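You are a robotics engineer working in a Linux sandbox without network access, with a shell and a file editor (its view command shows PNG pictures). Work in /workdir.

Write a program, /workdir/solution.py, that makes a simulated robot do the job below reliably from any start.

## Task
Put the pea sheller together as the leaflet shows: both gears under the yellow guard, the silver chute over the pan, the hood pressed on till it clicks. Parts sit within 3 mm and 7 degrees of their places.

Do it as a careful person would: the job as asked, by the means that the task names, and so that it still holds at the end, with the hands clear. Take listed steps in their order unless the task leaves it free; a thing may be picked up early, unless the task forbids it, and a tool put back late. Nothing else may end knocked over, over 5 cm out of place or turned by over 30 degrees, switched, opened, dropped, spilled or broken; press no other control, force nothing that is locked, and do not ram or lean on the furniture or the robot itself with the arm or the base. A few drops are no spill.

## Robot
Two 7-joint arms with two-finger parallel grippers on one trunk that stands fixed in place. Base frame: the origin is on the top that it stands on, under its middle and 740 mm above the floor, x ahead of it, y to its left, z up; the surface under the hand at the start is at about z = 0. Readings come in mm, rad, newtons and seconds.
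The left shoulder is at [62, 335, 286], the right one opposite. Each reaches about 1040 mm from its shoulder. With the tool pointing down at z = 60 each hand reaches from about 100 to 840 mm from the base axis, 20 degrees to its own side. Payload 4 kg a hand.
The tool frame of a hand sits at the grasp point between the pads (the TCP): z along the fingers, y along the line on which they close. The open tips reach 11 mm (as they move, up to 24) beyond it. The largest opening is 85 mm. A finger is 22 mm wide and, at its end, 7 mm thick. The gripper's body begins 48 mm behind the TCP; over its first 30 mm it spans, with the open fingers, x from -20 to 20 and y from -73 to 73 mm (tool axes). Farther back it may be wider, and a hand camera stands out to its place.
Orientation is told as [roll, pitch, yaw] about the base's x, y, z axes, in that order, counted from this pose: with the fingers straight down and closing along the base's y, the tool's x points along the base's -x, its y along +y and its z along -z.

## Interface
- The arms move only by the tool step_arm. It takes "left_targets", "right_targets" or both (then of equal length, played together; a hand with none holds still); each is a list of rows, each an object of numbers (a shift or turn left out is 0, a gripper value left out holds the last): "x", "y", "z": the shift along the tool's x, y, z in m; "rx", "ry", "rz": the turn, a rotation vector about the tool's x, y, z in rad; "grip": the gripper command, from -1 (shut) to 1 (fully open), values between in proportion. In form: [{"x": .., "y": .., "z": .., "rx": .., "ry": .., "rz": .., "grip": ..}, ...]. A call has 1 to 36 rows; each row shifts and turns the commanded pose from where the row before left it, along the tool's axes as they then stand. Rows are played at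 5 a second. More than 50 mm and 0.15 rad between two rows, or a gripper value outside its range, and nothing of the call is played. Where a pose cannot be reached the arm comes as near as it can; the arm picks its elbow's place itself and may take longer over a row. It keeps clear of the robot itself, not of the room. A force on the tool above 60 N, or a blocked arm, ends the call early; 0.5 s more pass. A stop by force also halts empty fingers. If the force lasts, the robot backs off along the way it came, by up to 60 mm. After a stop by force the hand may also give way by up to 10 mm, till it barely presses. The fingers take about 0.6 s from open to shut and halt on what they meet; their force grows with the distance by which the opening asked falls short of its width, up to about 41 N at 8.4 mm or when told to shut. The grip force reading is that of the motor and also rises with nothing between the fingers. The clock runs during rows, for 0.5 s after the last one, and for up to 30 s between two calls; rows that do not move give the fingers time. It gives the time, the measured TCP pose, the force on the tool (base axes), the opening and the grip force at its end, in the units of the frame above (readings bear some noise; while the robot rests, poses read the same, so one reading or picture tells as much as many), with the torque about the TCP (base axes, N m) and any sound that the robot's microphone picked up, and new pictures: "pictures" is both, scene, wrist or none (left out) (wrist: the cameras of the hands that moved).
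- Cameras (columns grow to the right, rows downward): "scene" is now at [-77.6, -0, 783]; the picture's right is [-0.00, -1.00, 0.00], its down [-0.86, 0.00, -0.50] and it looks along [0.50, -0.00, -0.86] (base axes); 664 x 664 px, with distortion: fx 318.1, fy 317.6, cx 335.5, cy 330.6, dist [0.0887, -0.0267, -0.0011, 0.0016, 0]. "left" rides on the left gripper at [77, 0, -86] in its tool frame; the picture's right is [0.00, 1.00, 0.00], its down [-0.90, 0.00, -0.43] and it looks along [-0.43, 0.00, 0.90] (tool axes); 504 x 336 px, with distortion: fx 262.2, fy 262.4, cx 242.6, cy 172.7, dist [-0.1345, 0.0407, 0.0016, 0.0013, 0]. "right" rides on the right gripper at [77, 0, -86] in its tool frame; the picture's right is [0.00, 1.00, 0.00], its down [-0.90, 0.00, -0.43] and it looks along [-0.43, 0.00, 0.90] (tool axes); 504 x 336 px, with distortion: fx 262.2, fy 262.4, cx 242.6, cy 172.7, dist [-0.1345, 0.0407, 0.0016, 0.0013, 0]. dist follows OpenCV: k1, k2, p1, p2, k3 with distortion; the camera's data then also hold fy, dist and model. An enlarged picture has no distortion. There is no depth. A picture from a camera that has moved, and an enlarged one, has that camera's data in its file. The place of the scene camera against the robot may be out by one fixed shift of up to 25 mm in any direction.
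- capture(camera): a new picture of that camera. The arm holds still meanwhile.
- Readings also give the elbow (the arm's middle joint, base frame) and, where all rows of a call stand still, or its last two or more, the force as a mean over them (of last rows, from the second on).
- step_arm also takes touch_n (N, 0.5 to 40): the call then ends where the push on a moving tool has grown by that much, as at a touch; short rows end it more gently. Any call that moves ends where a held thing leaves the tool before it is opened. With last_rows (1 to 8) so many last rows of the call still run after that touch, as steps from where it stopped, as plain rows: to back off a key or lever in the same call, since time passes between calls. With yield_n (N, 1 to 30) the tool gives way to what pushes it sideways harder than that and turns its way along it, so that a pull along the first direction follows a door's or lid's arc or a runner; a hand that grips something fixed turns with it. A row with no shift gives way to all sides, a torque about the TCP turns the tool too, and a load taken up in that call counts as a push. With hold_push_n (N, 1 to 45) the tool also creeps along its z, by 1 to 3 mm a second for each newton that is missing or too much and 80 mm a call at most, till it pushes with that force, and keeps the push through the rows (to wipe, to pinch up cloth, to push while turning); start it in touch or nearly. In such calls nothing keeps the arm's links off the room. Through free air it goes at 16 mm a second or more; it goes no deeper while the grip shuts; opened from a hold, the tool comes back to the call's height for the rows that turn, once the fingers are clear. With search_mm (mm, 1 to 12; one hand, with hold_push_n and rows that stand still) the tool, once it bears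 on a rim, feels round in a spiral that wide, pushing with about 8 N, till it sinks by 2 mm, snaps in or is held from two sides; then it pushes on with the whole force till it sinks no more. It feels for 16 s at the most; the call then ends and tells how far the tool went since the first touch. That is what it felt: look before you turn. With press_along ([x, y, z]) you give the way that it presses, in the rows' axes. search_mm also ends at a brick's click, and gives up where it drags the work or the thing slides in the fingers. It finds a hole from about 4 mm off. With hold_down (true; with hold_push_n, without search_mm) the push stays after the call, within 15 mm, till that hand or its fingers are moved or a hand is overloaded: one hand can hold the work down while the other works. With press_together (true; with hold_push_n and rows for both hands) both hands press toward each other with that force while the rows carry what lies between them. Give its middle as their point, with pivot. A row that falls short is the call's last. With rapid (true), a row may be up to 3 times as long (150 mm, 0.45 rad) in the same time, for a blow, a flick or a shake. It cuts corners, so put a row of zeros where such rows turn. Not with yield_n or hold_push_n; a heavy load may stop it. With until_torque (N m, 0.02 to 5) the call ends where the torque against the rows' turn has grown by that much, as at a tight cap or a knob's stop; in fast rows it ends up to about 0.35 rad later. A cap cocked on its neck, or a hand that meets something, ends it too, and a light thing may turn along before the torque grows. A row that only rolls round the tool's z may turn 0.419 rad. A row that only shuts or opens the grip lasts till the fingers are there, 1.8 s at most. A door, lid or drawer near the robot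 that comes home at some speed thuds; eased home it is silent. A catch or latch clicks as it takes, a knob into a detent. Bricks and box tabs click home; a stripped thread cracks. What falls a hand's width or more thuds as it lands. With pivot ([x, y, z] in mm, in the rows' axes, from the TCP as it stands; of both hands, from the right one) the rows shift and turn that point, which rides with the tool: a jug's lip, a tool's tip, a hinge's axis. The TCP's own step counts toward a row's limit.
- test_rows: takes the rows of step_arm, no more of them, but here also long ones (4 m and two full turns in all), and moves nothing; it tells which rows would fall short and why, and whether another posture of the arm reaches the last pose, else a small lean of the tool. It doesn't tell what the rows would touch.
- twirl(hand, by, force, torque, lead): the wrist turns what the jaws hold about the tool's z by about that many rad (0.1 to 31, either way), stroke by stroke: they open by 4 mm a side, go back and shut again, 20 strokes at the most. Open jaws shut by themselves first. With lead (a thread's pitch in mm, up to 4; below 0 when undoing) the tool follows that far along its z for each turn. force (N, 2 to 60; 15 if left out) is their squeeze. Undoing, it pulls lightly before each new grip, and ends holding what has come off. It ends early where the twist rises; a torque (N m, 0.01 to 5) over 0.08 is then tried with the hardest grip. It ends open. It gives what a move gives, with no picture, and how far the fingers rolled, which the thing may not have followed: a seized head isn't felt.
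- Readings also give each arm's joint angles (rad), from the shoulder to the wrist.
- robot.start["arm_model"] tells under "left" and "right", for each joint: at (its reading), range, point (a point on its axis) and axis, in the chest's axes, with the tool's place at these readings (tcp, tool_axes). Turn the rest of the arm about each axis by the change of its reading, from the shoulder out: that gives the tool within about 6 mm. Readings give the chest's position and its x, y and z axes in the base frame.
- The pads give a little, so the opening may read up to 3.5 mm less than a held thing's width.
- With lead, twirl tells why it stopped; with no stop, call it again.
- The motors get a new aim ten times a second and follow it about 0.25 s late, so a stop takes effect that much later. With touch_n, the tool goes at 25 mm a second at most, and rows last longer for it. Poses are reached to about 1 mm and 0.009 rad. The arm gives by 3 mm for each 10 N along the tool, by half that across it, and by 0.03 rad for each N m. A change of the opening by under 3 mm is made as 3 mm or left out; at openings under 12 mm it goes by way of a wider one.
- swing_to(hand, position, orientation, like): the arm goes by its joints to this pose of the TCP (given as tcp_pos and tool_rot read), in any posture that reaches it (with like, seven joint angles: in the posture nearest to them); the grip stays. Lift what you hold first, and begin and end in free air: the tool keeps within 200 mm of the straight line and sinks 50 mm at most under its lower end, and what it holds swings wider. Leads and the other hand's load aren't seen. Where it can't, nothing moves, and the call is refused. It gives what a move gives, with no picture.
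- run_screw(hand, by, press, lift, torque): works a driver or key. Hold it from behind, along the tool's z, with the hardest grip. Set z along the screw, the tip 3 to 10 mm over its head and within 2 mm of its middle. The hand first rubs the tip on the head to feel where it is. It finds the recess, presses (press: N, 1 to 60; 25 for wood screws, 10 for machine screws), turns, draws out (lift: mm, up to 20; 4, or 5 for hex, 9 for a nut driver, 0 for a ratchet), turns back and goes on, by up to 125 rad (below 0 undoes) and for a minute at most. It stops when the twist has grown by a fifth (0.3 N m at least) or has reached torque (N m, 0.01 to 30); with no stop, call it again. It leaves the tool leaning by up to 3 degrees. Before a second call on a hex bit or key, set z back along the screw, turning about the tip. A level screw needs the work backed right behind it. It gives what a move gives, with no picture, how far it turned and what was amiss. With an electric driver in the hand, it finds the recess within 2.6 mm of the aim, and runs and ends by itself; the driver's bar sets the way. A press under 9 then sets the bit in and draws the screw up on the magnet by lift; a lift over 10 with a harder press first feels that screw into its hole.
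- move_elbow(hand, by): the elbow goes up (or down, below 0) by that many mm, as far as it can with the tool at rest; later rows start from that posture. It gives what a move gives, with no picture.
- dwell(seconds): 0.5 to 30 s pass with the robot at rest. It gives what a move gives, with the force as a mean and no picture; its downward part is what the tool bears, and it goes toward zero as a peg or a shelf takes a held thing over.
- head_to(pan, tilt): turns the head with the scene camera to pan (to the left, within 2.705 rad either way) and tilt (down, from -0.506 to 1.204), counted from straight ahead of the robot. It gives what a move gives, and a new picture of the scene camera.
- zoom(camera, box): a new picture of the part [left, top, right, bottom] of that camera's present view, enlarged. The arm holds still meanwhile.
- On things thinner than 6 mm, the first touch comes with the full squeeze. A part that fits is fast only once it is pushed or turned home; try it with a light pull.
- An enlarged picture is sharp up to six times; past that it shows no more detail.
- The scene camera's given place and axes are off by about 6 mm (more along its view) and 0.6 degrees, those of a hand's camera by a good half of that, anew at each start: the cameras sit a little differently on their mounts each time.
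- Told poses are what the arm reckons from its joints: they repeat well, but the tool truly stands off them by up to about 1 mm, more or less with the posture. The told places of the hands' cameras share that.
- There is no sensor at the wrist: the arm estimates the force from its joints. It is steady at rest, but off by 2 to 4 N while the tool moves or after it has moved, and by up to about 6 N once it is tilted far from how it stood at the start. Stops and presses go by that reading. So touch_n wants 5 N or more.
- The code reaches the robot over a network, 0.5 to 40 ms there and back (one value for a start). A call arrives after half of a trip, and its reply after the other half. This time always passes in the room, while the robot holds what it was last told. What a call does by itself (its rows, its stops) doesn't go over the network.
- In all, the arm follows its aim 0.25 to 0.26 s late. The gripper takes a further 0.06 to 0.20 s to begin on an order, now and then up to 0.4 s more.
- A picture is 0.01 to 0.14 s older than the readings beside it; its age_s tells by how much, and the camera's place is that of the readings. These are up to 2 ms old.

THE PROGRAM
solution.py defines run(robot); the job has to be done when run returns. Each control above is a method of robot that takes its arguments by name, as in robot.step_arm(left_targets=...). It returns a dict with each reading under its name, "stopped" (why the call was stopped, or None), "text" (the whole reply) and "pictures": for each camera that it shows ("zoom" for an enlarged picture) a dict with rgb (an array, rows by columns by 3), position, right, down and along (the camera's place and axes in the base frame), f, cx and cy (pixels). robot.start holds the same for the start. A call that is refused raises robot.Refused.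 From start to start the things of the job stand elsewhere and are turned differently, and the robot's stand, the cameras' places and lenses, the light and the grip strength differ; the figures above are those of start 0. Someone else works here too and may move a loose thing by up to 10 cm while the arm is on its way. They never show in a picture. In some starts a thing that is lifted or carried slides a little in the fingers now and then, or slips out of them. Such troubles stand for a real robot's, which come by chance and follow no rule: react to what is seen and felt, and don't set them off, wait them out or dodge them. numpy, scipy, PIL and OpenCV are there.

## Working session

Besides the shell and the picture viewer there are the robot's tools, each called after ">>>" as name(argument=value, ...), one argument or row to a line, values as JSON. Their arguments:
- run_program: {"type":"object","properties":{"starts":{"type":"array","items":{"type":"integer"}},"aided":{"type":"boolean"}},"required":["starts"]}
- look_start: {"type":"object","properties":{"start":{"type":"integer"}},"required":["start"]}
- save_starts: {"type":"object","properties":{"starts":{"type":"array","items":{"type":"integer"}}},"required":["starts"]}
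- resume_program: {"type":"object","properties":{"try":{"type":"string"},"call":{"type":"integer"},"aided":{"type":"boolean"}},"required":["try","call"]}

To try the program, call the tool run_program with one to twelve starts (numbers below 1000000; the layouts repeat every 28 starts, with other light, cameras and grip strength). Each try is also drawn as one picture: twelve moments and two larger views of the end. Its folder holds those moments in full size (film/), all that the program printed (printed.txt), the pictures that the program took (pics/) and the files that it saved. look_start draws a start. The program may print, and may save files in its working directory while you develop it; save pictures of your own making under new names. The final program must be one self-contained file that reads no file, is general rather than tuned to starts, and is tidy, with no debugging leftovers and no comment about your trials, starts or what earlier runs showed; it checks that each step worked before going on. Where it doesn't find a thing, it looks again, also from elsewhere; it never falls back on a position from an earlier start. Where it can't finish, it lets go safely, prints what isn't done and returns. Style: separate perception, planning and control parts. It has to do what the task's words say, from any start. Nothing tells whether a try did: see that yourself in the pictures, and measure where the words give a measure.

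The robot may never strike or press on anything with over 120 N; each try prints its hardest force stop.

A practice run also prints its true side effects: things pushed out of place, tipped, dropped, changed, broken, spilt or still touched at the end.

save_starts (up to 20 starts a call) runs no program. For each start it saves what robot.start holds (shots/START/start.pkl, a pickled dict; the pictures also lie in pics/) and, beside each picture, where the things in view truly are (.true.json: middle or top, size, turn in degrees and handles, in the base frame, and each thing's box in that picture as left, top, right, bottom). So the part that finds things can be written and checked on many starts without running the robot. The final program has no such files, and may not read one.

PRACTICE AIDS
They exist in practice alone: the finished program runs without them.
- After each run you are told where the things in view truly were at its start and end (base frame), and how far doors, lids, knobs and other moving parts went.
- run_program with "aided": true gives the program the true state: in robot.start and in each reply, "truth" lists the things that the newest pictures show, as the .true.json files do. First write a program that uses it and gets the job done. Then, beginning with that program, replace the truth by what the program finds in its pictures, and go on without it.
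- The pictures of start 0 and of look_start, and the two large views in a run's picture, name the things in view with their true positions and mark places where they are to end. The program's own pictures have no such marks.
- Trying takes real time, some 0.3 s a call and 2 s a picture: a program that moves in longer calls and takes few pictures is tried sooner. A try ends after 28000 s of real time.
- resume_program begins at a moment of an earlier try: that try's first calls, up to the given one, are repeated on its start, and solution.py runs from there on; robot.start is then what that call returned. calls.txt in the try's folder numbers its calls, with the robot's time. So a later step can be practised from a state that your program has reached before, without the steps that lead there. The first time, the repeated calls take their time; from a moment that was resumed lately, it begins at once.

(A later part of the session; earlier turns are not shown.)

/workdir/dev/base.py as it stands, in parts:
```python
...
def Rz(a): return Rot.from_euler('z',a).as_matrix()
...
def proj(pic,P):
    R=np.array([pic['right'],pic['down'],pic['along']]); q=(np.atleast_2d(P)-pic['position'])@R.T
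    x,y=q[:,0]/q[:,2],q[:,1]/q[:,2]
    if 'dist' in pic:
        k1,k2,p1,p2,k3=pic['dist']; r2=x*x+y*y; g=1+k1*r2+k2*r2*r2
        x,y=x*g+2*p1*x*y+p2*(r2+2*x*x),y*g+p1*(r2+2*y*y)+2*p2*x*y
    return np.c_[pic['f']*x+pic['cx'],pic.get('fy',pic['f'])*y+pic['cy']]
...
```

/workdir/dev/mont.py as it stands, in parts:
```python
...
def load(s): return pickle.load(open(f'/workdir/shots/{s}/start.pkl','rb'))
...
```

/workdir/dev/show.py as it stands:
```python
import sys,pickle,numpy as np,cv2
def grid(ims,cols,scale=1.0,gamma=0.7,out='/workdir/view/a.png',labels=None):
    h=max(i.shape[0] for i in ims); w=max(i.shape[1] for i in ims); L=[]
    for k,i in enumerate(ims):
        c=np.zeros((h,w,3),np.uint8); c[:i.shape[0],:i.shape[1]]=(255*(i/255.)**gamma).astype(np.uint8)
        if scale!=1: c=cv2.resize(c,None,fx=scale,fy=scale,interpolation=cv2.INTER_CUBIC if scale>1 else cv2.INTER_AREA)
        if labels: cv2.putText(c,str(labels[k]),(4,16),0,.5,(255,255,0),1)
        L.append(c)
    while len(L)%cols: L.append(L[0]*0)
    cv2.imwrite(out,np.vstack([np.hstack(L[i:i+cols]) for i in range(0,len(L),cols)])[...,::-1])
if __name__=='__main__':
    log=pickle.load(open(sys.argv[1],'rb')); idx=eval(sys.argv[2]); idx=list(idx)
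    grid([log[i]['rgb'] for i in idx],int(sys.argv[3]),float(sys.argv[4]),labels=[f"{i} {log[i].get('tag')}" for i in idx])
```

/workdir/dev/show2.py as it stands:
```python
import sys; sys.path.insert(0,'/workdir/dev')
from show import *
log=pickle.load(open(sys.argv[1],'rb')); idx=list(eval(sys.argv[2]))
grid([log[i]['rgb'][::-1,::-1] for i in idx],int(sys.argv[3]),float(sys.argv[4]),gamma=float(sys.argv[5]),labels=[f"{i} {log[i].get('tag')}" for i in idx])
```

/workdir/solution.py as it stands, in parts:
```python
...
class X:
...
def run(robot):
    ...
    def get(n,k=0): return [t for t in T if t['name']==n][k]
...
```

View /workdir/view/a.png

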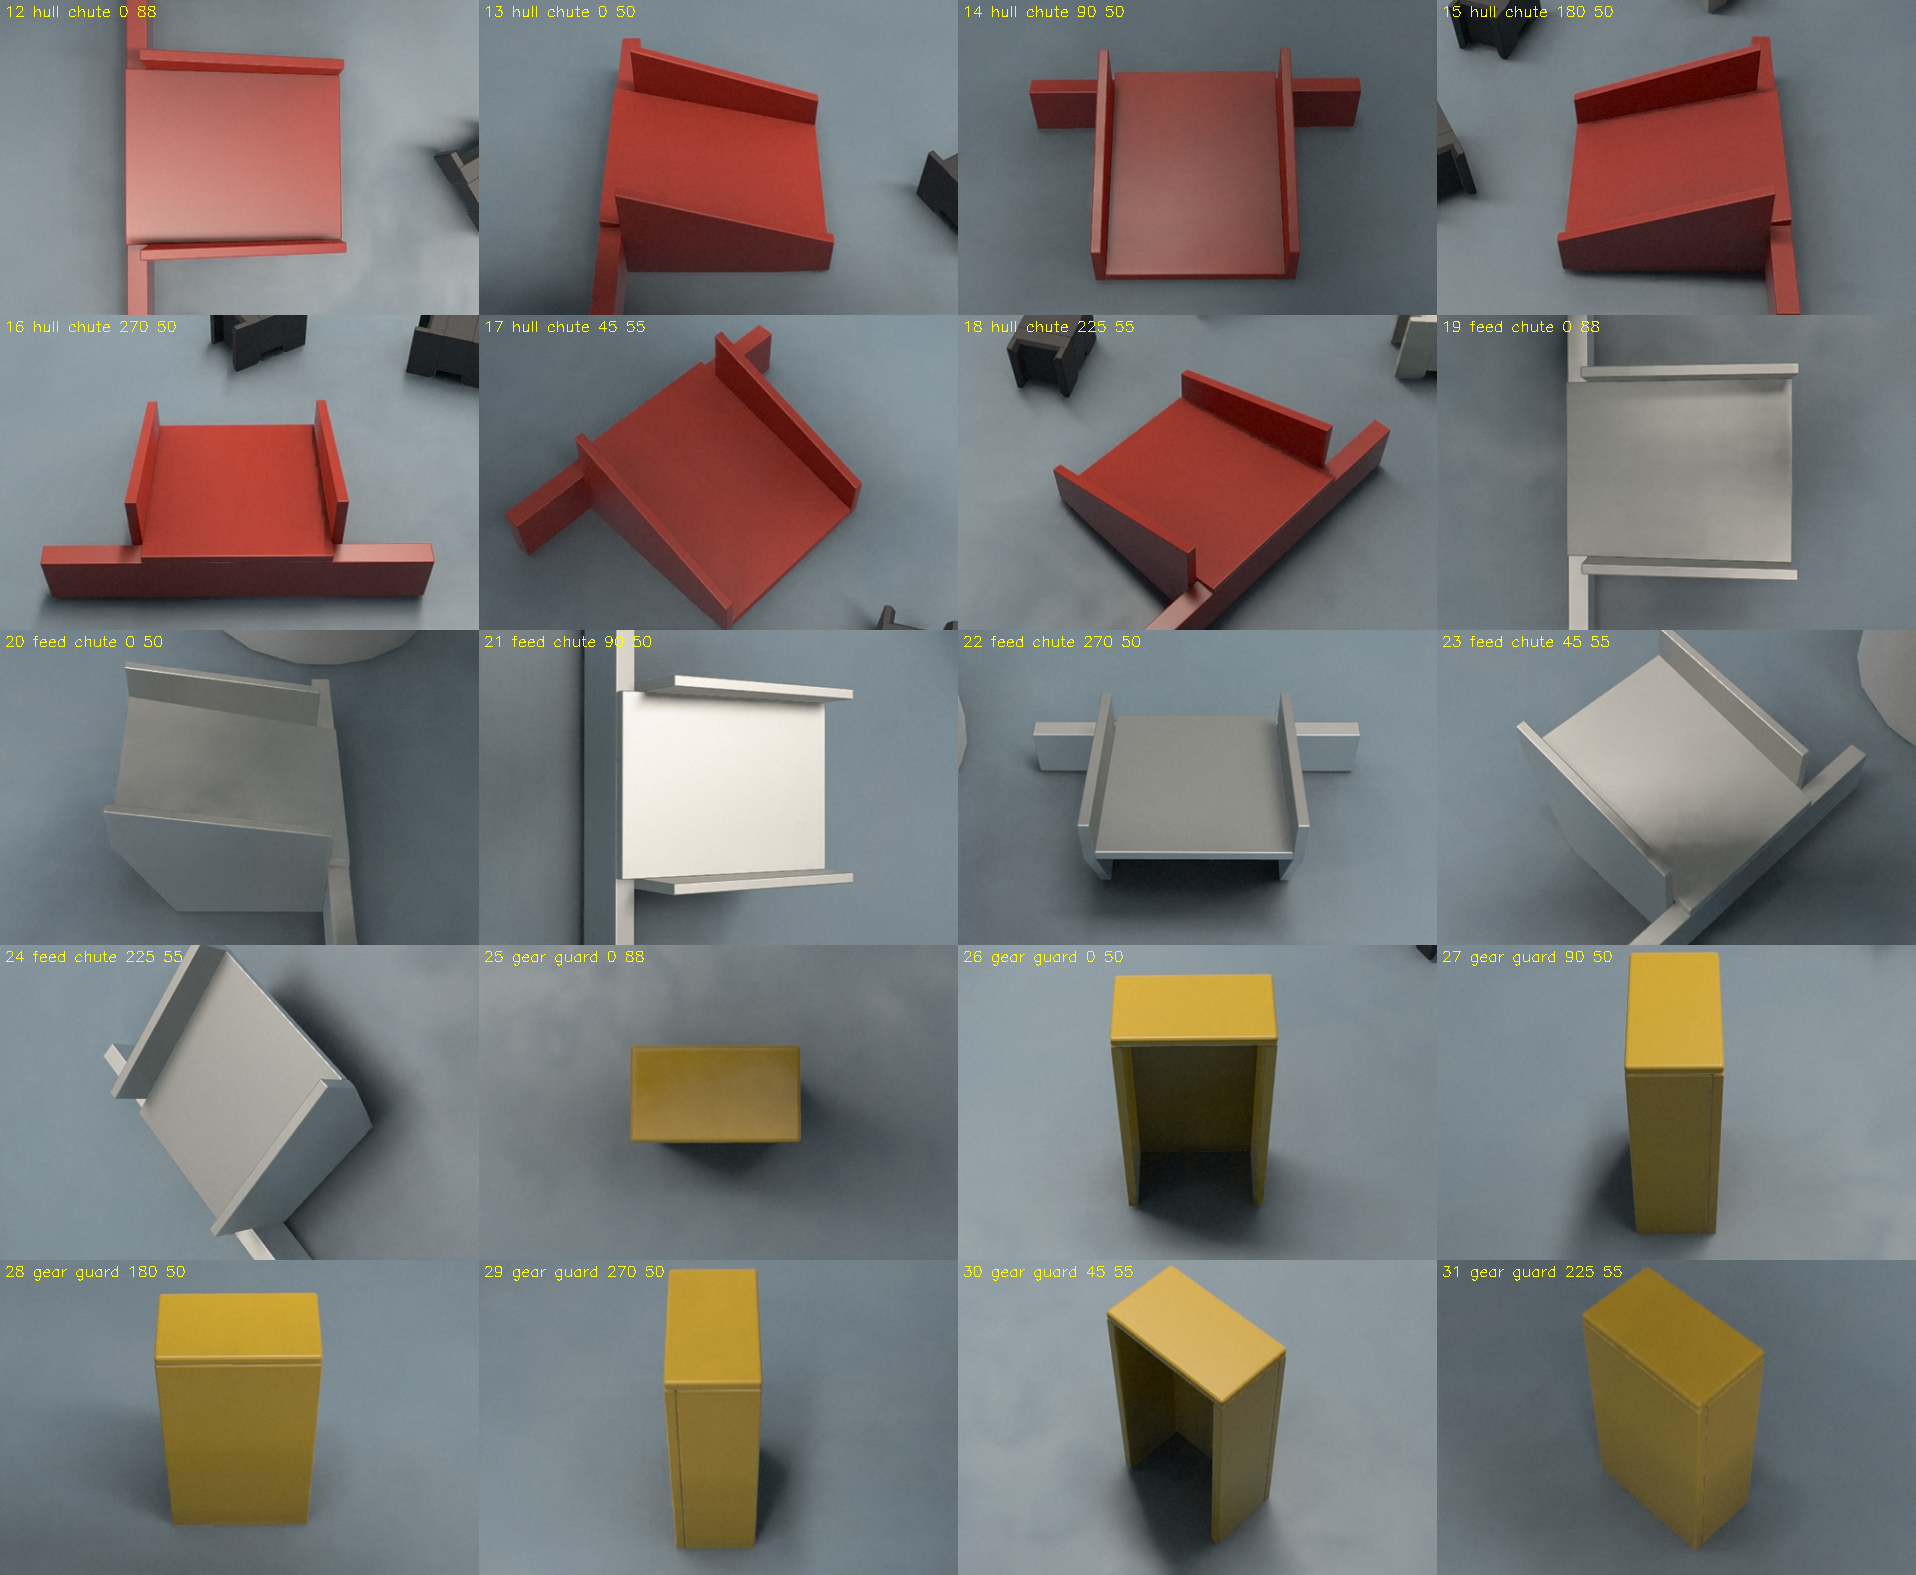

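```bash
cd /workdir; python3 dev/show2.py runs/005_start7/log.pkl "[32,35,36,37,38,39,40,42,43,44,45,46,47,48,49,51]" 4 0.95 0.75
```

```text
(no output)
```

View /workdir/view/a.png

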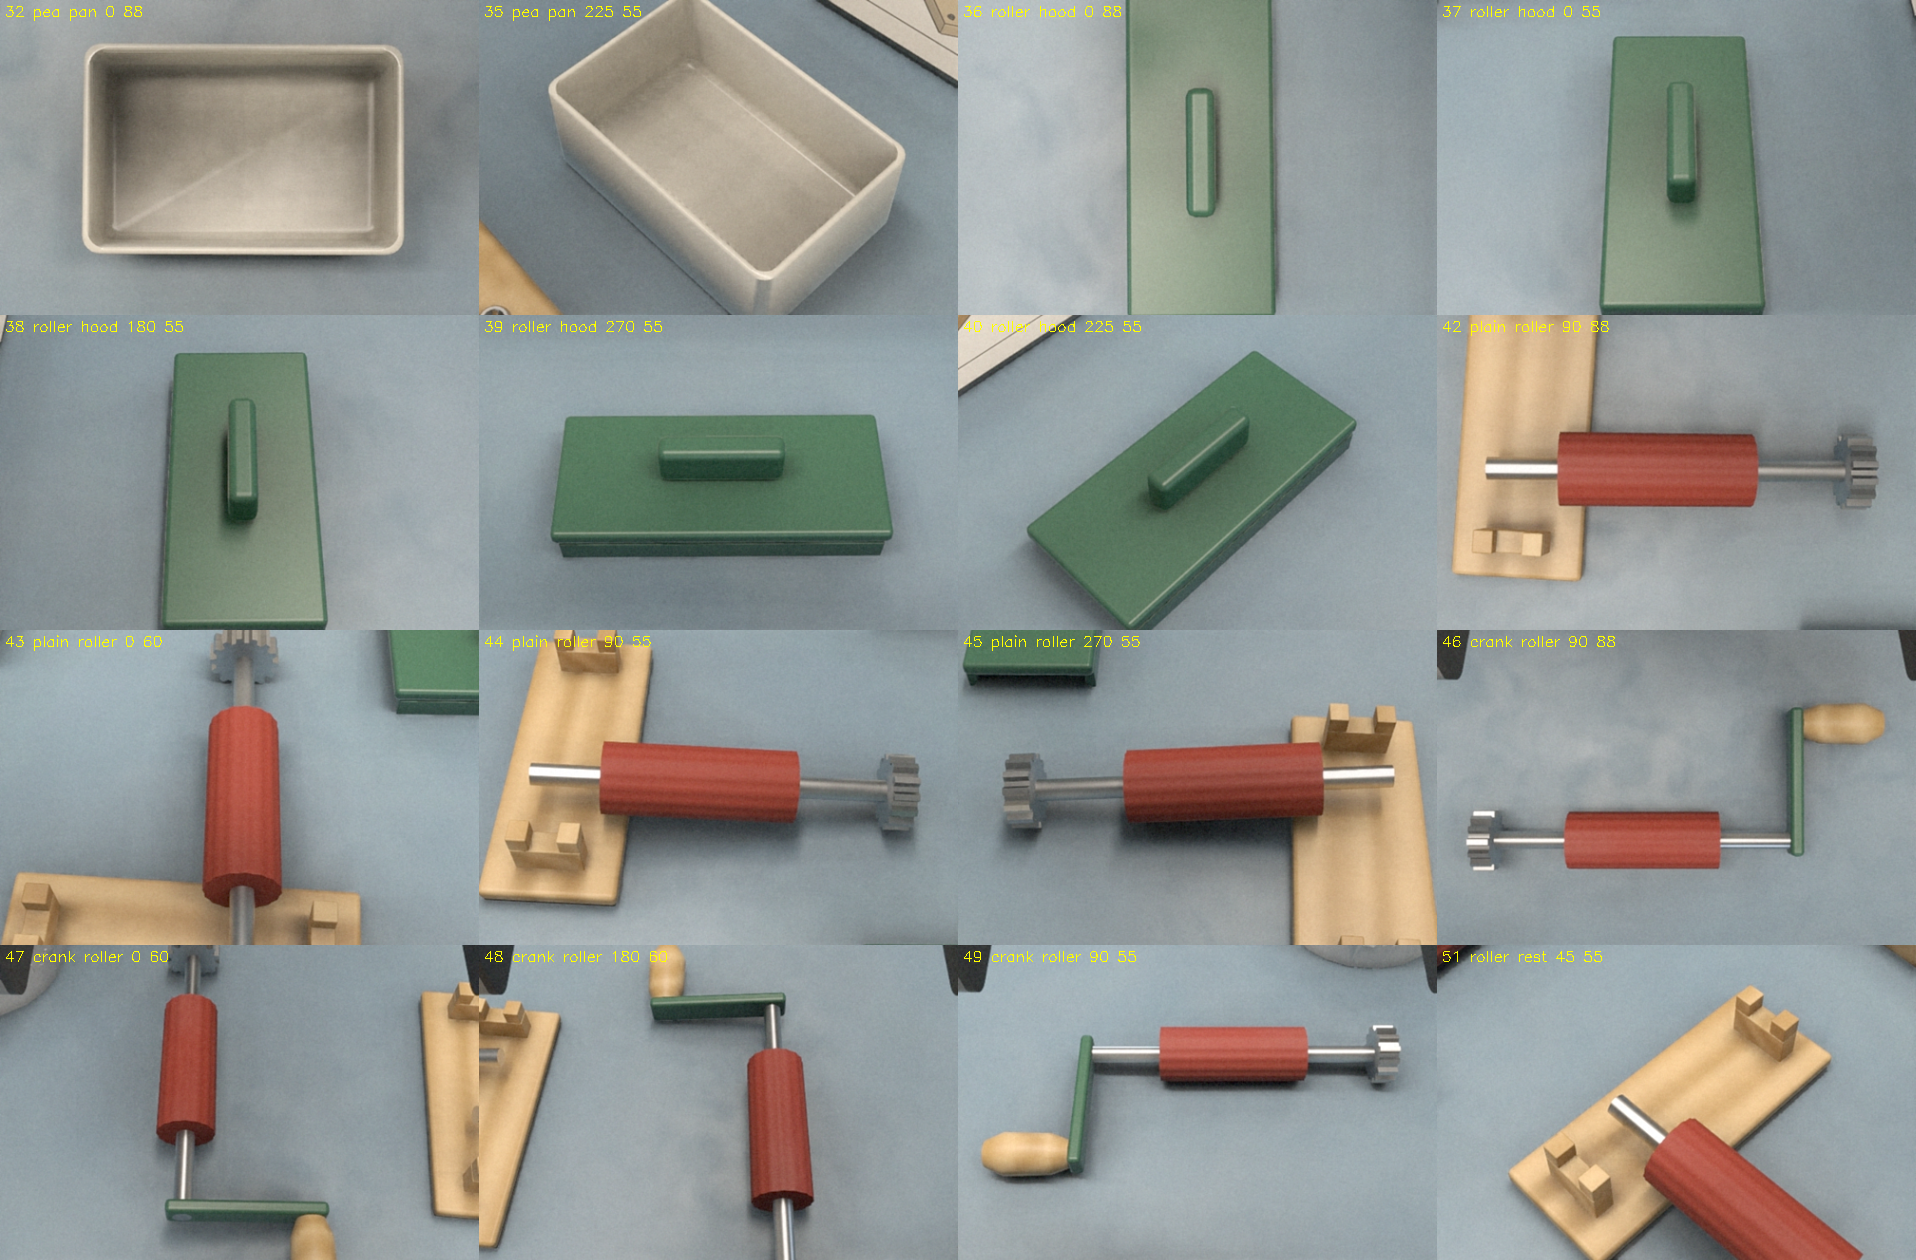

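```bash
cd /workdir; cat > dev/tri.py <<'E'
import sys; sys.path.insert(0,'/workdir/dev')
from base import *
from show import grid
def ray(p,u):
    d=p['along']+p['right']*(u[0]-p['cx'])/p['f']+p['down']*(u[1]-p['cy'])/p['f']; return np.array(p['position'],float),d/np.linalg.norm(d)
def tri(obs):
    A=np.zeros((3,3));b=np.zeros(3)
    for p,u in obs:
        o,d=ray(p,u); M=np.eye(3)-np.outer(d,d); A+=M; b+=M@o
    return np.linalg.solve(A,b)
def rect(p,T,axis,val,ra,rb,s=5,step=10):
    # rectify picture onto plane axis=val of frame T; returns image with grid
    ia,ib=[(1,2),(0,2),(0,1)][axis]
    a=np.arange(ra[0],ra[1],1/s); b=np.arange(rb[1],rb[0],-1/s); A,B=np.meshgrid(a,b)
    P=np.zeros(A.shape+(3,)); P[...,axis]=val; P[...,ia]=A; P[...,ib]=B
    uv=proj(p,P.reshape(-1,3)@T[:3,:3].T+T[:3,3]).reshape(A.shape+(2,)).astype(np.float32)
    im=cv2.remap(p['rgb'],uv[...,0],uv[...,1],cv2.INTER_CUBIC); im=(255*(im/255.)**.65).astype(np.uint8); g=im.copy()
    for v in range(int(np.ceil(ra[0]/step))*step,int(ra[1]),step):
        c=int((v-ra[0])*s); cv2.line(g,(c,0),(c,im.shape[0]),(255,255,0),1); cv2.putText(im,str(v),(c+1,im.shape[0]-3),0,.35,(0,0,255),1)
    for v in range(int(np.ceil(rb[0]/step))*step,int(rb[1]),step):
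        c=int((rb[1]-v)*s); cv2.line(g,(0,c),(im.shape[1],c),(255,255,0),1); cv2.putText(im,str(v),(1,c-2),0,.35,(0,0,255),1)
    return cv2.addWeighted(im,.7,g,.3,0)
def T4(p,yaw):
    T=np.eye(4); T[:3,:3]=Rz(yaw); T[:3,3]=p; return T
if __name__=='__main__':
    L=pickle.load(open('/workdir/runs/004_start7/log.pkl','rb'))
    def o(i,u):
        k=i//3; return L[i],((u[0]-605*(k%3))/1.2,(u[1]-398*(k//3))/1.2)
    print(tri([o(0,(185,91)),o(21,(1030,860)),o(24,(1383,865))]))
    print(tri([o(0,(434,90)),o(21,(1009,1093)),o(24,(1662,865))]))
    print(tri([o(0,(186,383)),o(21,(706,860)),o(24,(1413,1120))]))
    print(tri([o(0,(435,382)),o(21,(741,1093)),o(24,(1627,1120))]))
    print('posts')
    print(tri([o(0,(224,151)),o(21,(957,1000)),o(24,(1437,1055))]))
    print(tri([o(0,(296,151)),o(21,(954,1074)),o(24,(1509,1055))]))
    print(tri([o(0,(223,353)),o(21,(750,1001)),o(3,(995,160))]))
    print(tri([o(0,(297,352)),o(21,(760,1074)),o(3,(915,160))]))
E
python3 dev/tri.py
```

```text
[ 380.8711646  -240.05530803   20.11810329]
[ 209.91013721 -240.29572068   19.31493869]
[380.3584392  -39.52273585  20.52974801]
[210.67556726 -40.12349147  20.84591065]
posts
[ 337.53876109 -185.79384024  145.24639402]
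[ 302.97420702 -186.11433526  148.44657293]
[337.32362196 -93.49706283 146.1535508 ]
[302.61337821 -93.9033092  148.49527641]
```

```bash
cd /workdir; cat > /tmp/a.py <<'E'
import sys; sys.path.insert(0,'/workdir/dev')
from tri import *
L=pickle.load(open('/workdir/runs/004_start7/log.pkl','rb'))
T=T4([320.3,-140,0],-np.pi/2)
a=rect(L[0],T,2,18,(-125,125),(-135,85),3.2)
b=rect(L[6],T,0,-52,(-50,50),(10,156),4.8)
c=rect(L[25],T,0,-40,(-50,50),(10,156),4.8)
h=700
cv2.imwrite('/workdir/view/a.png',np.hstack([a[:h],b[:h],c[:h]])[...,::-1])
E
python3 /tmp/a.py
```

```text
(no output)
```

View /workdir/view/a.png

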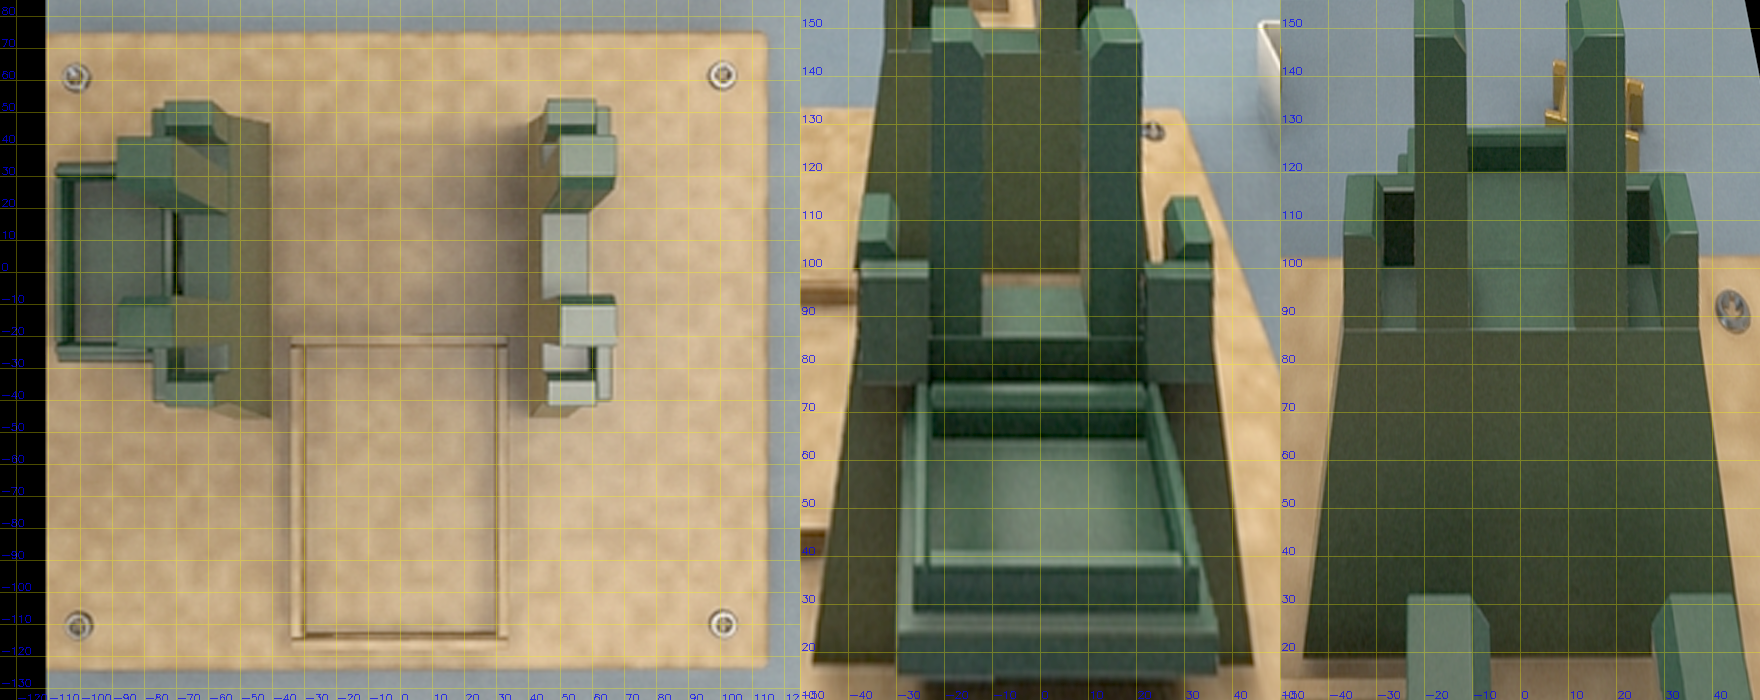

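```bash
cd /workdir; mkdir -p src; cat > src/00_head.py <<'E'
"""Put the pea sheller together as its leaflet shows.

The file has five parts: geometry, the kit's drawings, perception, planning and control.
Lengths are in mm, angles in rad, and poses are 4 x 4 matrices.
"""
import itertools
from dataclasses import dataclass, field

import cv2
import numpy as np
from scipy.spatial import ConvexHull
from scipy.spatial.transform import Rotation

E
cat > src/10_geometry.py <<'E'

# =============================================================================================
# Geometry
# =============================================================================================

X, Y, Z = np.eye(3)


def turn(rotvec):
    """Rotation matrix of a rotation vector."""
    return cv2.Rodrigues(np.array(rotvec, float))[0]


def rotvec_of(rotation):
    return Rotation.from_matrix(rotation[:3, :3]).as_rotvec()


def pose(position=(0, 0, 0), rotation=np.eye(3)):
    result = np.eye(4)
    result[:3, :3], result[:3, 3] = rotation, position
    return result


def planar(x, y, yaw, z=0.0):
    return pose((x, y, z), turn(Z * yaw))


def nudge(six):
    """Pose from a shift and a rotation vector."""
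    return pose(six[:3], turn(six[3:6]))


def inverse(a):
    return pose(-a[:3, :3].T @ a[:3, 3], a[:3, :3].T)


def apply(a, points):
    return np.asarray(points, float) @ a[:3, :3].T + a[:3, 3]


def shifted(a, shift):
    return pose(a[:3, 3] + shift, a[:3, :3])


def yaw_of(a):
    return np.arctan2(a[1, 0], a[0, 0])


def angle_between(a, b):
    return np.arccos(np.clip((np.sum(a[:3, :3] * b[:3, :3]) - 1) / 2, -1, 1))


def gap_between(a, b):
    return np.linalg.norm(a[:3, 3] - b[:3, 3])


def unit(v):
    return v / np.maximum(np.linalg.norm(v, axis=-1, keepdims=True), 1e-9)


class Prism:
    """A convex outline drawn out from lo to hi along a coordinate axis."""

    def __init__(self, axis, outline, lo, hi, smooth=False, paint=None):
        outline = np.array(outline, float)
        n = len(outline)
        self.smooth, self.paint = smooth, paint
        self.verts = np.vstack([np.insert(outline, axis, end, axis=1) for end in sorted((lo, hi))])
        along = np.eye(3)[axis]
        sides = unit(np.cross(np.roll(self.verts[:n], -1, axis=0) - self.verts[:n], along))
        sides *= np.sign(np.sum(sides * (self.verts[:n] - self.verts.mean(0)), axis=1))[:, None]
        self.normals = np.vstack([sides, -along, along])
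        self.offsets = np.max(self.verts @ self.normals.T, axis=0)
        self.edges = [edge for i in range(n) for edge in (
            (i, (i + 1) % n, i, n), (n + i, n + (i + 1) % n, i, n + 1), (i, n + i, (i - 1) % n, i))]
        self.centre = (self.verts.min(0) + self.verts.max(0)) / 2
        self.radius = np.linalg.norm(self.verts - self.centre, axis=1).max()

    def distance(self, points):
        """Lower bound of each point's distance from the prism; below zero inside it."""
        return np.max(points @ self.normals.T - self.offsets, axis=1)

    def hides(self, points, eye, grow):
        """Which points the prism, grown by that much, hides from the eye."""
        hidden = np.zeros(len(points), bool)
        rays = points - eye
        nearest = np.clip(rays @ (self.centre - eye) / np.sum(rays * rays, axis=1), 0, 1)
        close = np.linalg.norm(eye + rays * nearest[:, None] - self.centre, axis=1) < self.radius + 2 * abs(grow)
        if close.any():
            rate = rays[close] @ self.normals.T
            rate[np.abs(rate) < 1e-9] = 1e-9
            crossing = (self.offsets + grow - self.normals @ eye) / rate
            enter = np.where(rate < 0, crossing, 0).max(axis=1)
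            leave = np.where(rate > 0, crossing, 1).min(axis=1)
            hidden[close] = enter < leave
        return hidden


def box(x, y, z, paint=None):
    return Prism(2, [(x[0], y[0]), (x[1], y[0]), (x[1], y[1]), (x[0], y[1])], *z, paint=paint)


def rod(radius, lo, hi, at=(0, 0), axis=0, paint=None):
    angles = np.arange(32) * np.pi / 16
    outline = np.c_[np.cos(angles), np.sin(angles)] * radius + at
    return Prism(axis, outline, lo, hi, smooth=True, paint=paint)


def flipped(outline, first=1, second=1):
    return np.array(outline, float) * (first, second)


class Shape:
    """A union of prisms, with sample points along its edges and over its faces."""

    def __init__(self, prisms, step=1.5):
        self.prisms = prisms
        self.verts = np.vstack([p.verts for p in prisms])
        self.lo, self.hi = self.verts.min(0), self.verts.max(0)
        self.centre = (self.lo + self.hi) / 2
        self.radius = np.linalg.norm(self.verts - self.centre, axis=1).max()
        self._sample_edges(step)
        self._sample_faces(2 * step)

    def _sample_edges(self, step):
        rows, first = [], 0
        for prism in self.prisms:
            for a, b, left, right in prism.edges:
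                count = max(1, int(round(np.linalg.norm(prism.verts[a] - prism.verts[b]) / step)))
                rows += [(first + a, first + b, (k + .5) / count, *prism.normals[left], *prism.normals[right])
                         for k in range(count)]
            first += len(prism.verts)
        rows = np.array(rows)
        a, b = self.verts[rows[:, 0].astype(int)], self.verts[rows[:, 1].astype(int)]
        points, left, right = a + (b - a) * rows[:, 2:3], rows[:, 3:6], rows[:, 6:9]
        cosine = np.sum(left * right, axis=1, keepdims=True)
        bare = [self.distance(points + .12 * one - .12 * unit(other - one * cosine)) > 0
                for one, other in ((left, right), (right, left))]
        hollow = self.distance(points + .12 * (left + right)) < 0
        covered = [self.distance(points + .12 * one + .12 * unit(other - one * cosine)) < 0
                   for one, other in ((left, right), (right, left))]
        real = (bare[0] & bare[1]) | (bare[0] & covered[0] & hollow) | (bare[1] & covered[1] & hollow)
        self.source = rows[real, :3]
        self.points, self.tangents = points[real], unit(b - a)[real]
        self.left, self.right = left[real], right[real]
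        self.inner = ~(bare[0] & bare[1])[real]
        self.sharp = cosine[real, 0] < .9

    def _sample_faces(self, step):
        points, normals, paints = [], [], []
        for prism in self.prisms:
            lo, hi = prism.verts.min(0), prism.verts.max(0)
            ticks = [np.linspace(a, b, 2 * max(1, round((b - a) / step)) + 1)[1::2] for a, b in zip(lo, hi)]
            for axis, sign in itertools.product(range(3), (-1, 1)):
                start = np.stack(np.meshgrid(*[[(lo, hi)[sign > 0][i] + sign] if i == axis else ticks[i]
                                               for i in range(3)]), axis=-1).reshape(-1, 3)
                facing = sign * prism.normals[:, axis]
                travel = np.where(facing > 1e-6, (start @ prism.normals.T - prism.offsets)
                                  / np.maximum(facing, 1e-6), -np.inf)
                hit = start - sign * np.eye(3)[axis] * travel.max(axis=1)[:, None]
                face = prism.normals[travel.argmax(axis=1)]
                keep = ((prism.distance(hit) < 1e-6) & (np.abs(face[:, axis]) > .7)
                        & (self.distance(hit + .1 * face) > 0))
                points.append(hit[keep])
                normals.append(face[keep])
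                paints += [prism.paint] * keep.sum()
        self.skin, self.skin_normals = np.vstack(points), np.vstack(normals)
        self.main_paint = np.array([paint is None for paint in paints])

    def distance(self, points):
        return np.min([prism.distance(points) for prism in self.prisms], axis=0)

    def hides(self, points, eye, grow=-.06):
        hidden = np.zeros(len(points), bool)
        for prism in self.prisms:
            hidden[~hidden] = prism.hides(points[~hidden], eye, grow)
        return hidden

    def edges_seen(self, eye):
        """Indices of the edge samples that show from the eye, and which of them bound the shape."""
        rays = unit(eye - self.points)
        left, right = np.sum(rays * self.left, axis=1), np.sum(rays * self.right, axis=1)
        border = (left * right < 0) & ~self.inner
        crease = self.sharp & np.where(self.inner, np.maximum(left, right) > 0, np.minimum(left, right) > 0)
        index = np.flatnonzero(border | crease)
        index = index[~self.hides(self.points[index], eye)]
        return index, border[index]

    def skin_seen(self, eye):
        """Indices of the face samples in the shape's main colour that show from the eye."""
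        facing = np.sum(unit(eye - self.skin) * self.skin_normals, axis=1)
        index = np.flatnonzero((facing > .3) & self.main_paint)
        return index[~self.hides(self.skin[index], eye)]


@dataclass(eq=False)
class Body:
    """A shape at a pose."""
    shape: Shape
    pose: np.ndarray

    def hides(self, points, eye, grow):
        back = inverse(self.pose)
        return self.shape.hides(apply(back, points), apply(back, eye), grow)

    @property
    def centre(self):
        return apply(self.pose, self.shape.centre)

E
cat > dev/eng.py <<'E'
import sys; sys.path.insert(0,'/workdir/dev')
exec(open('/workdir/src/00_head.py').read()+open('/workdir/src/10_geometry.py').read())
import pickle
from show import grid
class V:
    def __init__(s,p):
        s.p=p; s.rgb=p['rgb']; s.f=p['f']; s.c=np.array([p['cx'],p['cy']]); s.hand=p.get('hand')
        R=np.c_[p['right'],p['down'],p['along']]; s.told=pose(p['position'],Rotation.from_matrix(R).as_matrix())
        s.img=cv2.GaussianBlur((255*(s.rgb/255.)**.7).astype(np.float32),(0,0),.8)
    def proj(s,q,df=0): return q[:,:2]/q[:,2:]*s.f*(1+df)+s.c
def match(v,shape,T,reach,df=0):
    eye=inverse(T)[:3,3]; idx,border=shape.edges_seen(eye)
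    uv=v.proj(apply(T,shape.points[idx]),df); t=v.proj(apply(T,shape.points[idx]+shape.tangents[idx]*.5),df)-uv
    h,w=v.img.shape[:2]; ok=(uv>3).all(1)&(uv<[w-4,h-4]).all(1)
    idx,uv,t=idx[ok],uv[ok],unit(t[ok]); n=np.c_[-t[:,1],t[:,0]]
    if not len(idx): return idx,uv,n,np.zeros(0)
    s=np.arange(-reach-2,reach+3)
    prof=0
    for k in(-2,-1,0,1,2):
        g=(uv[:,None]+n[:,None]*s[None,:,None]+t[:,None]*k).astype(np.float32)
        prof=prof+cv2.remap(v.img,g[...,0],g[...,1],cv2.INTER_LINEAR,borderMode=cv2.BORDER_REPLICATE)/5
    g=np.linalg.norm(prof[:,2:]-prof[:,:-2],axis=2)/2
    m=g[:,1:-1]; pk=(m>=g[:,:-2])&(m>g[:,2:])&(m>2.5)
    sc=np.where(pk,np.sqrt(m)*np.exp(-.5*(s[2:-2]/(reach*.6))**2),0); j=sc.argmax(1); r=np.arange(len(j))
    a,b,c=g[r,j],g[r,j+1],g[r,j+2]; off=s[2:-2][j]+.5*(a-c)/np.minimum(a-2*b+c,-1e-6)
    wgt=np.where(sc[r,j]>0,np.minimum(b/10,1),0)
    return idx,uv+n*np.where(wgt>0,off,0)[:,None],n,wgt
def overlay(v,shape,T,df=0,s=2,gamma=.65):
    im=cv2.resize((255*(v.rgb/255.)**gamma).astype(np.uint8),None,fx=s,fy=s,interpolation=cv2.INTER_CUBIC)
    idx,b=shape.edges_seen(inverse(T)[:3,3]); uv=(v.proj(apply(T,shape.points[idx]),df)+.5)*s-.5
    for u in uv:
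        if np.abs(u).max()<5000: cv2.circle(im,(int(u[0]*16),int(u[1]*16)),14,(255,0,255),-1,cv2.LINE_AA,4)
    return im
def fit(groups,params,free,sig,reaches_mm,verbose=True):
    """groups: list of (builder(params)->prisms, posefn(params), views, step)"""
    P=dict(params); P0=dict(P)
    def camT(P,v): return inverse(v.told@nudge([P.get(f'{v.hand}_c{i}',0) for i in range(6)]))@pose([P.get(f'v{v.id}_{i}',0) for i in range(3)])
    for reach in reaches_mm:
        obs=[]
        for build,pf,views,step in groups:
            sh=Shape(build(P),step); o=[]
            for v in views:
                T=camT(P,v)@pf(P); mmpx=apply(T,sh.centre)[2]/v.f
                idx,tg,n,w=match(v,sh,T,max(2,int(reach/mmpx)),P.get(f'{v.hand}_df',0)); k=w>0
                o.append((v,sh.source[idx[k]],tg[k],n[k],w[k],mmpx))
            obs.append(o)
        def res(P):
            out=[]
            for (build,pf,views,step),o in zip(groups,obs):
                Vt=np.vstack([p.verts for p in build(P)])
                for v,src,tg,n,w,mmpx in o:
                    pts=Vt[src[:,0].astype(int)]*(1-src[:,2:])+Vt[src[:,1].astype(int)]*src[:,2:]
                    out.append(np.sum((v.proj(apply(camT(P,v)@pf(P),pts),P.get(f'{v.hand}_df',0))-tg)*n,1)*mmpx)
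            return np.concatenate(out)
        W=np.concatenate([x[4] for o in obs for x in o]); r=res(P); J=[]
        S=np.array([sig.get(k,3.) for k in free])
        for k,s in zip(free,S):
            Q=dict(P); Q[k]=Q.get(k,0)+s*1e-3; J.append((res(Q)-r)/(s*1e-3))
        J=np.array(J).T; d=np.zeros(len(free)); x0=np.array([P.get(k,0)-P0.get(k,0) for k in free])
        for it in range(6):
            rr=r+J@d; w=W/(1+(rr/(reach*.35))**2)**2/.5**2
            d=np.linalg.solve(J.T@(J*w[:,None])+np.diag(1/S**2),-J.T@(w*r)-x0/S**2)
        for k,x in zip(free,d): P[k]=P.get(k,0)+x
    if verbose: print('n',len(r),'median |r|',np.median(np.abs(r+J@d)).round(3)); print({k:round(float(P[k]),4 if sig.get(k,3)<.1 else 2) for k in free if k[0]!='v' or not k[1].isdigit()})
    return P,camT
def load(run,idx):
    L=pickle.load(open(f'/workdir/runs/{run}/log.pkl','rb')); out=[]
    for i in idx: v=V(L[i]); v.id=int(run[:3])*1000+i; out.append(v)
    return out
E
cat > dev/fit_frame.py <<'E'
from eng import *
def frame(P):
    g=type('g',(),P)
    pr=[box((-g.bx,g.bx),(g.by0,g.by1),(0,g.bz))]
    for s in(-1,1):
        pr.append(Prism(0,[(-g.cb,g.bz),(g.cb,g.bz),(g.ct,g.cz),(-g.ct,g.cz)],s*g.x0,s*g.x1))
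        for t in(-1,1):
            pr.append(Prism(0,flipped([(g.p0,g.cz),(g.p1,g.cz),(g.p1,g.pz),(g.pc,g.pz),(g.p0,g.pzc)],t),s*g.x0,s*g.x1))
            pr.append(Prism(0,flipped([(g.w0,g.cz),(g.ct,g.cz),(g.ct,g.wz),(g.wc,g.wz),(g.w0,g.wzc)],t),s*g.x0,s*g.x1))
            pr.append(Prism(1,flipped([(g.x1,g.ez0),(g.e1,g.ez0),(g.e1,g.ez),(g.ec,g.ez),(g.x1,g.ezc)],s),t*g.p1,t*g.ct))
        pr.append(box((s*g.r0,s*g.r1),(g.ry0,g.ry3),(g.bz,g.rz)))
        pr.append(box((g.sx0,g.sx3),(s*g.sy0,s*g.sy1),(g.sz1,g.sz2)))
    pr+=[box((-g.r0,g.r0),(g.ry0,g.ry1),(g.bz,g.rz)),box((-g.r0,g.r0),(g.ry2,g.ry3),(g.bz,g.rz))]
    pr+=[box((g.sx,-g.x1),(-g.sy,g.sy),(g.sz0,g.sz1)),box((g.sx0,g.sx1),(-g.sy0,g.sy0),(g.sz1,g.sz2)),box((g.sx2,g.sx3),(-g.sy0,g.sy0),(g.sz1,g.sz2))]
    return pr
D=dict(bx=114.5,by0=-123,by1=75,bz=18,cb=46,ct=37,cz=86,x0=40,x1=52,p0=11,p1=22,pz=148,pc=13,pzc=145,w0=30,wz=107,wc=31.5,wzc=104,ez0=77,e1=56,ez=103,ec=53.5,ezc=101,
 r0=30,r1=33,ry0=-115,ry1=-112,ry2=-23,ry3=-20,rz=23,sx=-88,sy=28,sz0=66,sz1=72,sz2=80,sx0=-87,sx1=-84,sx2=-58,sx3=-55,sy0=22,sy1=25)
if __name__=='__main__':
    views=load('004_start7',range(33))
    P=dict(D,fx=320.3,fy=-140,fyaw=-np.pi/2)
    pf=lambda P:planar(P['fx'],P['fy'],P['fyaw'])
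    cam=[f'left_c{i}' for i in range(6)]; sig={'fyaw':.05,'left_c3':.01,'left_c4':.01,'left_c5':.01,'left_df':.01}
    G=[(frame,pf,views,2.5)]
    P,camT=fit(G,P,['fx','fy','fyaw']+cam,sig,[3,2,1.5,1])
    P,camT=fit(G,P,['fx','fy','fyaw']+cam+list(D),sig,[2.5,2,2,1.5,1.5,1,1,.7,.5])
    pickle.dump(P,open('/workdir/dev/frameP.pkl','wb'))
    sh=Shape(frame(P),1.5)
    grid([overlay(views[i],sh,camT(P,views[i])@pf(P),s=1.3)[::-1,::-1].copy() for i in (2,4,7,10,13,19)],3,gamma=1)
E
cd dev; time python3 fit_frame.py
```

```text
n 33226 median |r| 0.34
{'fx': 319.67, 'fy': -140.35, 'fyaw': -1.5776, 'left_c0': -0.37, 'left_c1': 0.74, 'left_c2': 1.21, 'left_c3': 0.0024, 'left_c4': 0.0035, 'left_c5': 0.0096}
n 34550 median |r| 0.185
{'fx': 319.74, 'fy': -140.09, 'fyaw': -1.5721, 'left_c0': -1.32, 'left_c1': -0.41, 'left_c2': -0.08, 'left_c3': 0.0002, 'left_c4': 0.0064, 'left_c5': 0.0041, 'bx': 115.26, 'by0': -125.43, 'by1': 74.74, 'bz': 15.4, 'cb': 46.45, 'ct': 37.19, 'cz': 85.42, 'x0': 40.39, 'x1': 52.24, 'p0': 11.2, 'p1': 22.07, 'pz': 147.2, 'pc': 13.58, 'pzc': 143.16, 'w0': 29.28, 'wz': 105.72, 'wc': 31.15, 'wzc': 102.7, 'ez0': 79.94, 'e1': 56.15, 'ez': 101.67, 'ec': 52.72, 'ezc': 100.33, 'r0': 30.67, 'r1': 33.34, 'ry0': -114.61, 'ry1': -114.56, 'ry2': -23.02, 'ry3': -20.32, 'rz': 23.64, 'sx': -89.57, 'sy': 27.13, 'sz0': 63.49, 'sz1': 70.75, 'sz2': 79.95, 'sx0': -87.51, 'sx1': -85.71, 'sx2': -58.56, 'sx3': -56.56, 'sy0': 22.71, 'sy1': 24.49}
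real	0m20.580s
user	0m21.472s
sys	0m0.658s
```

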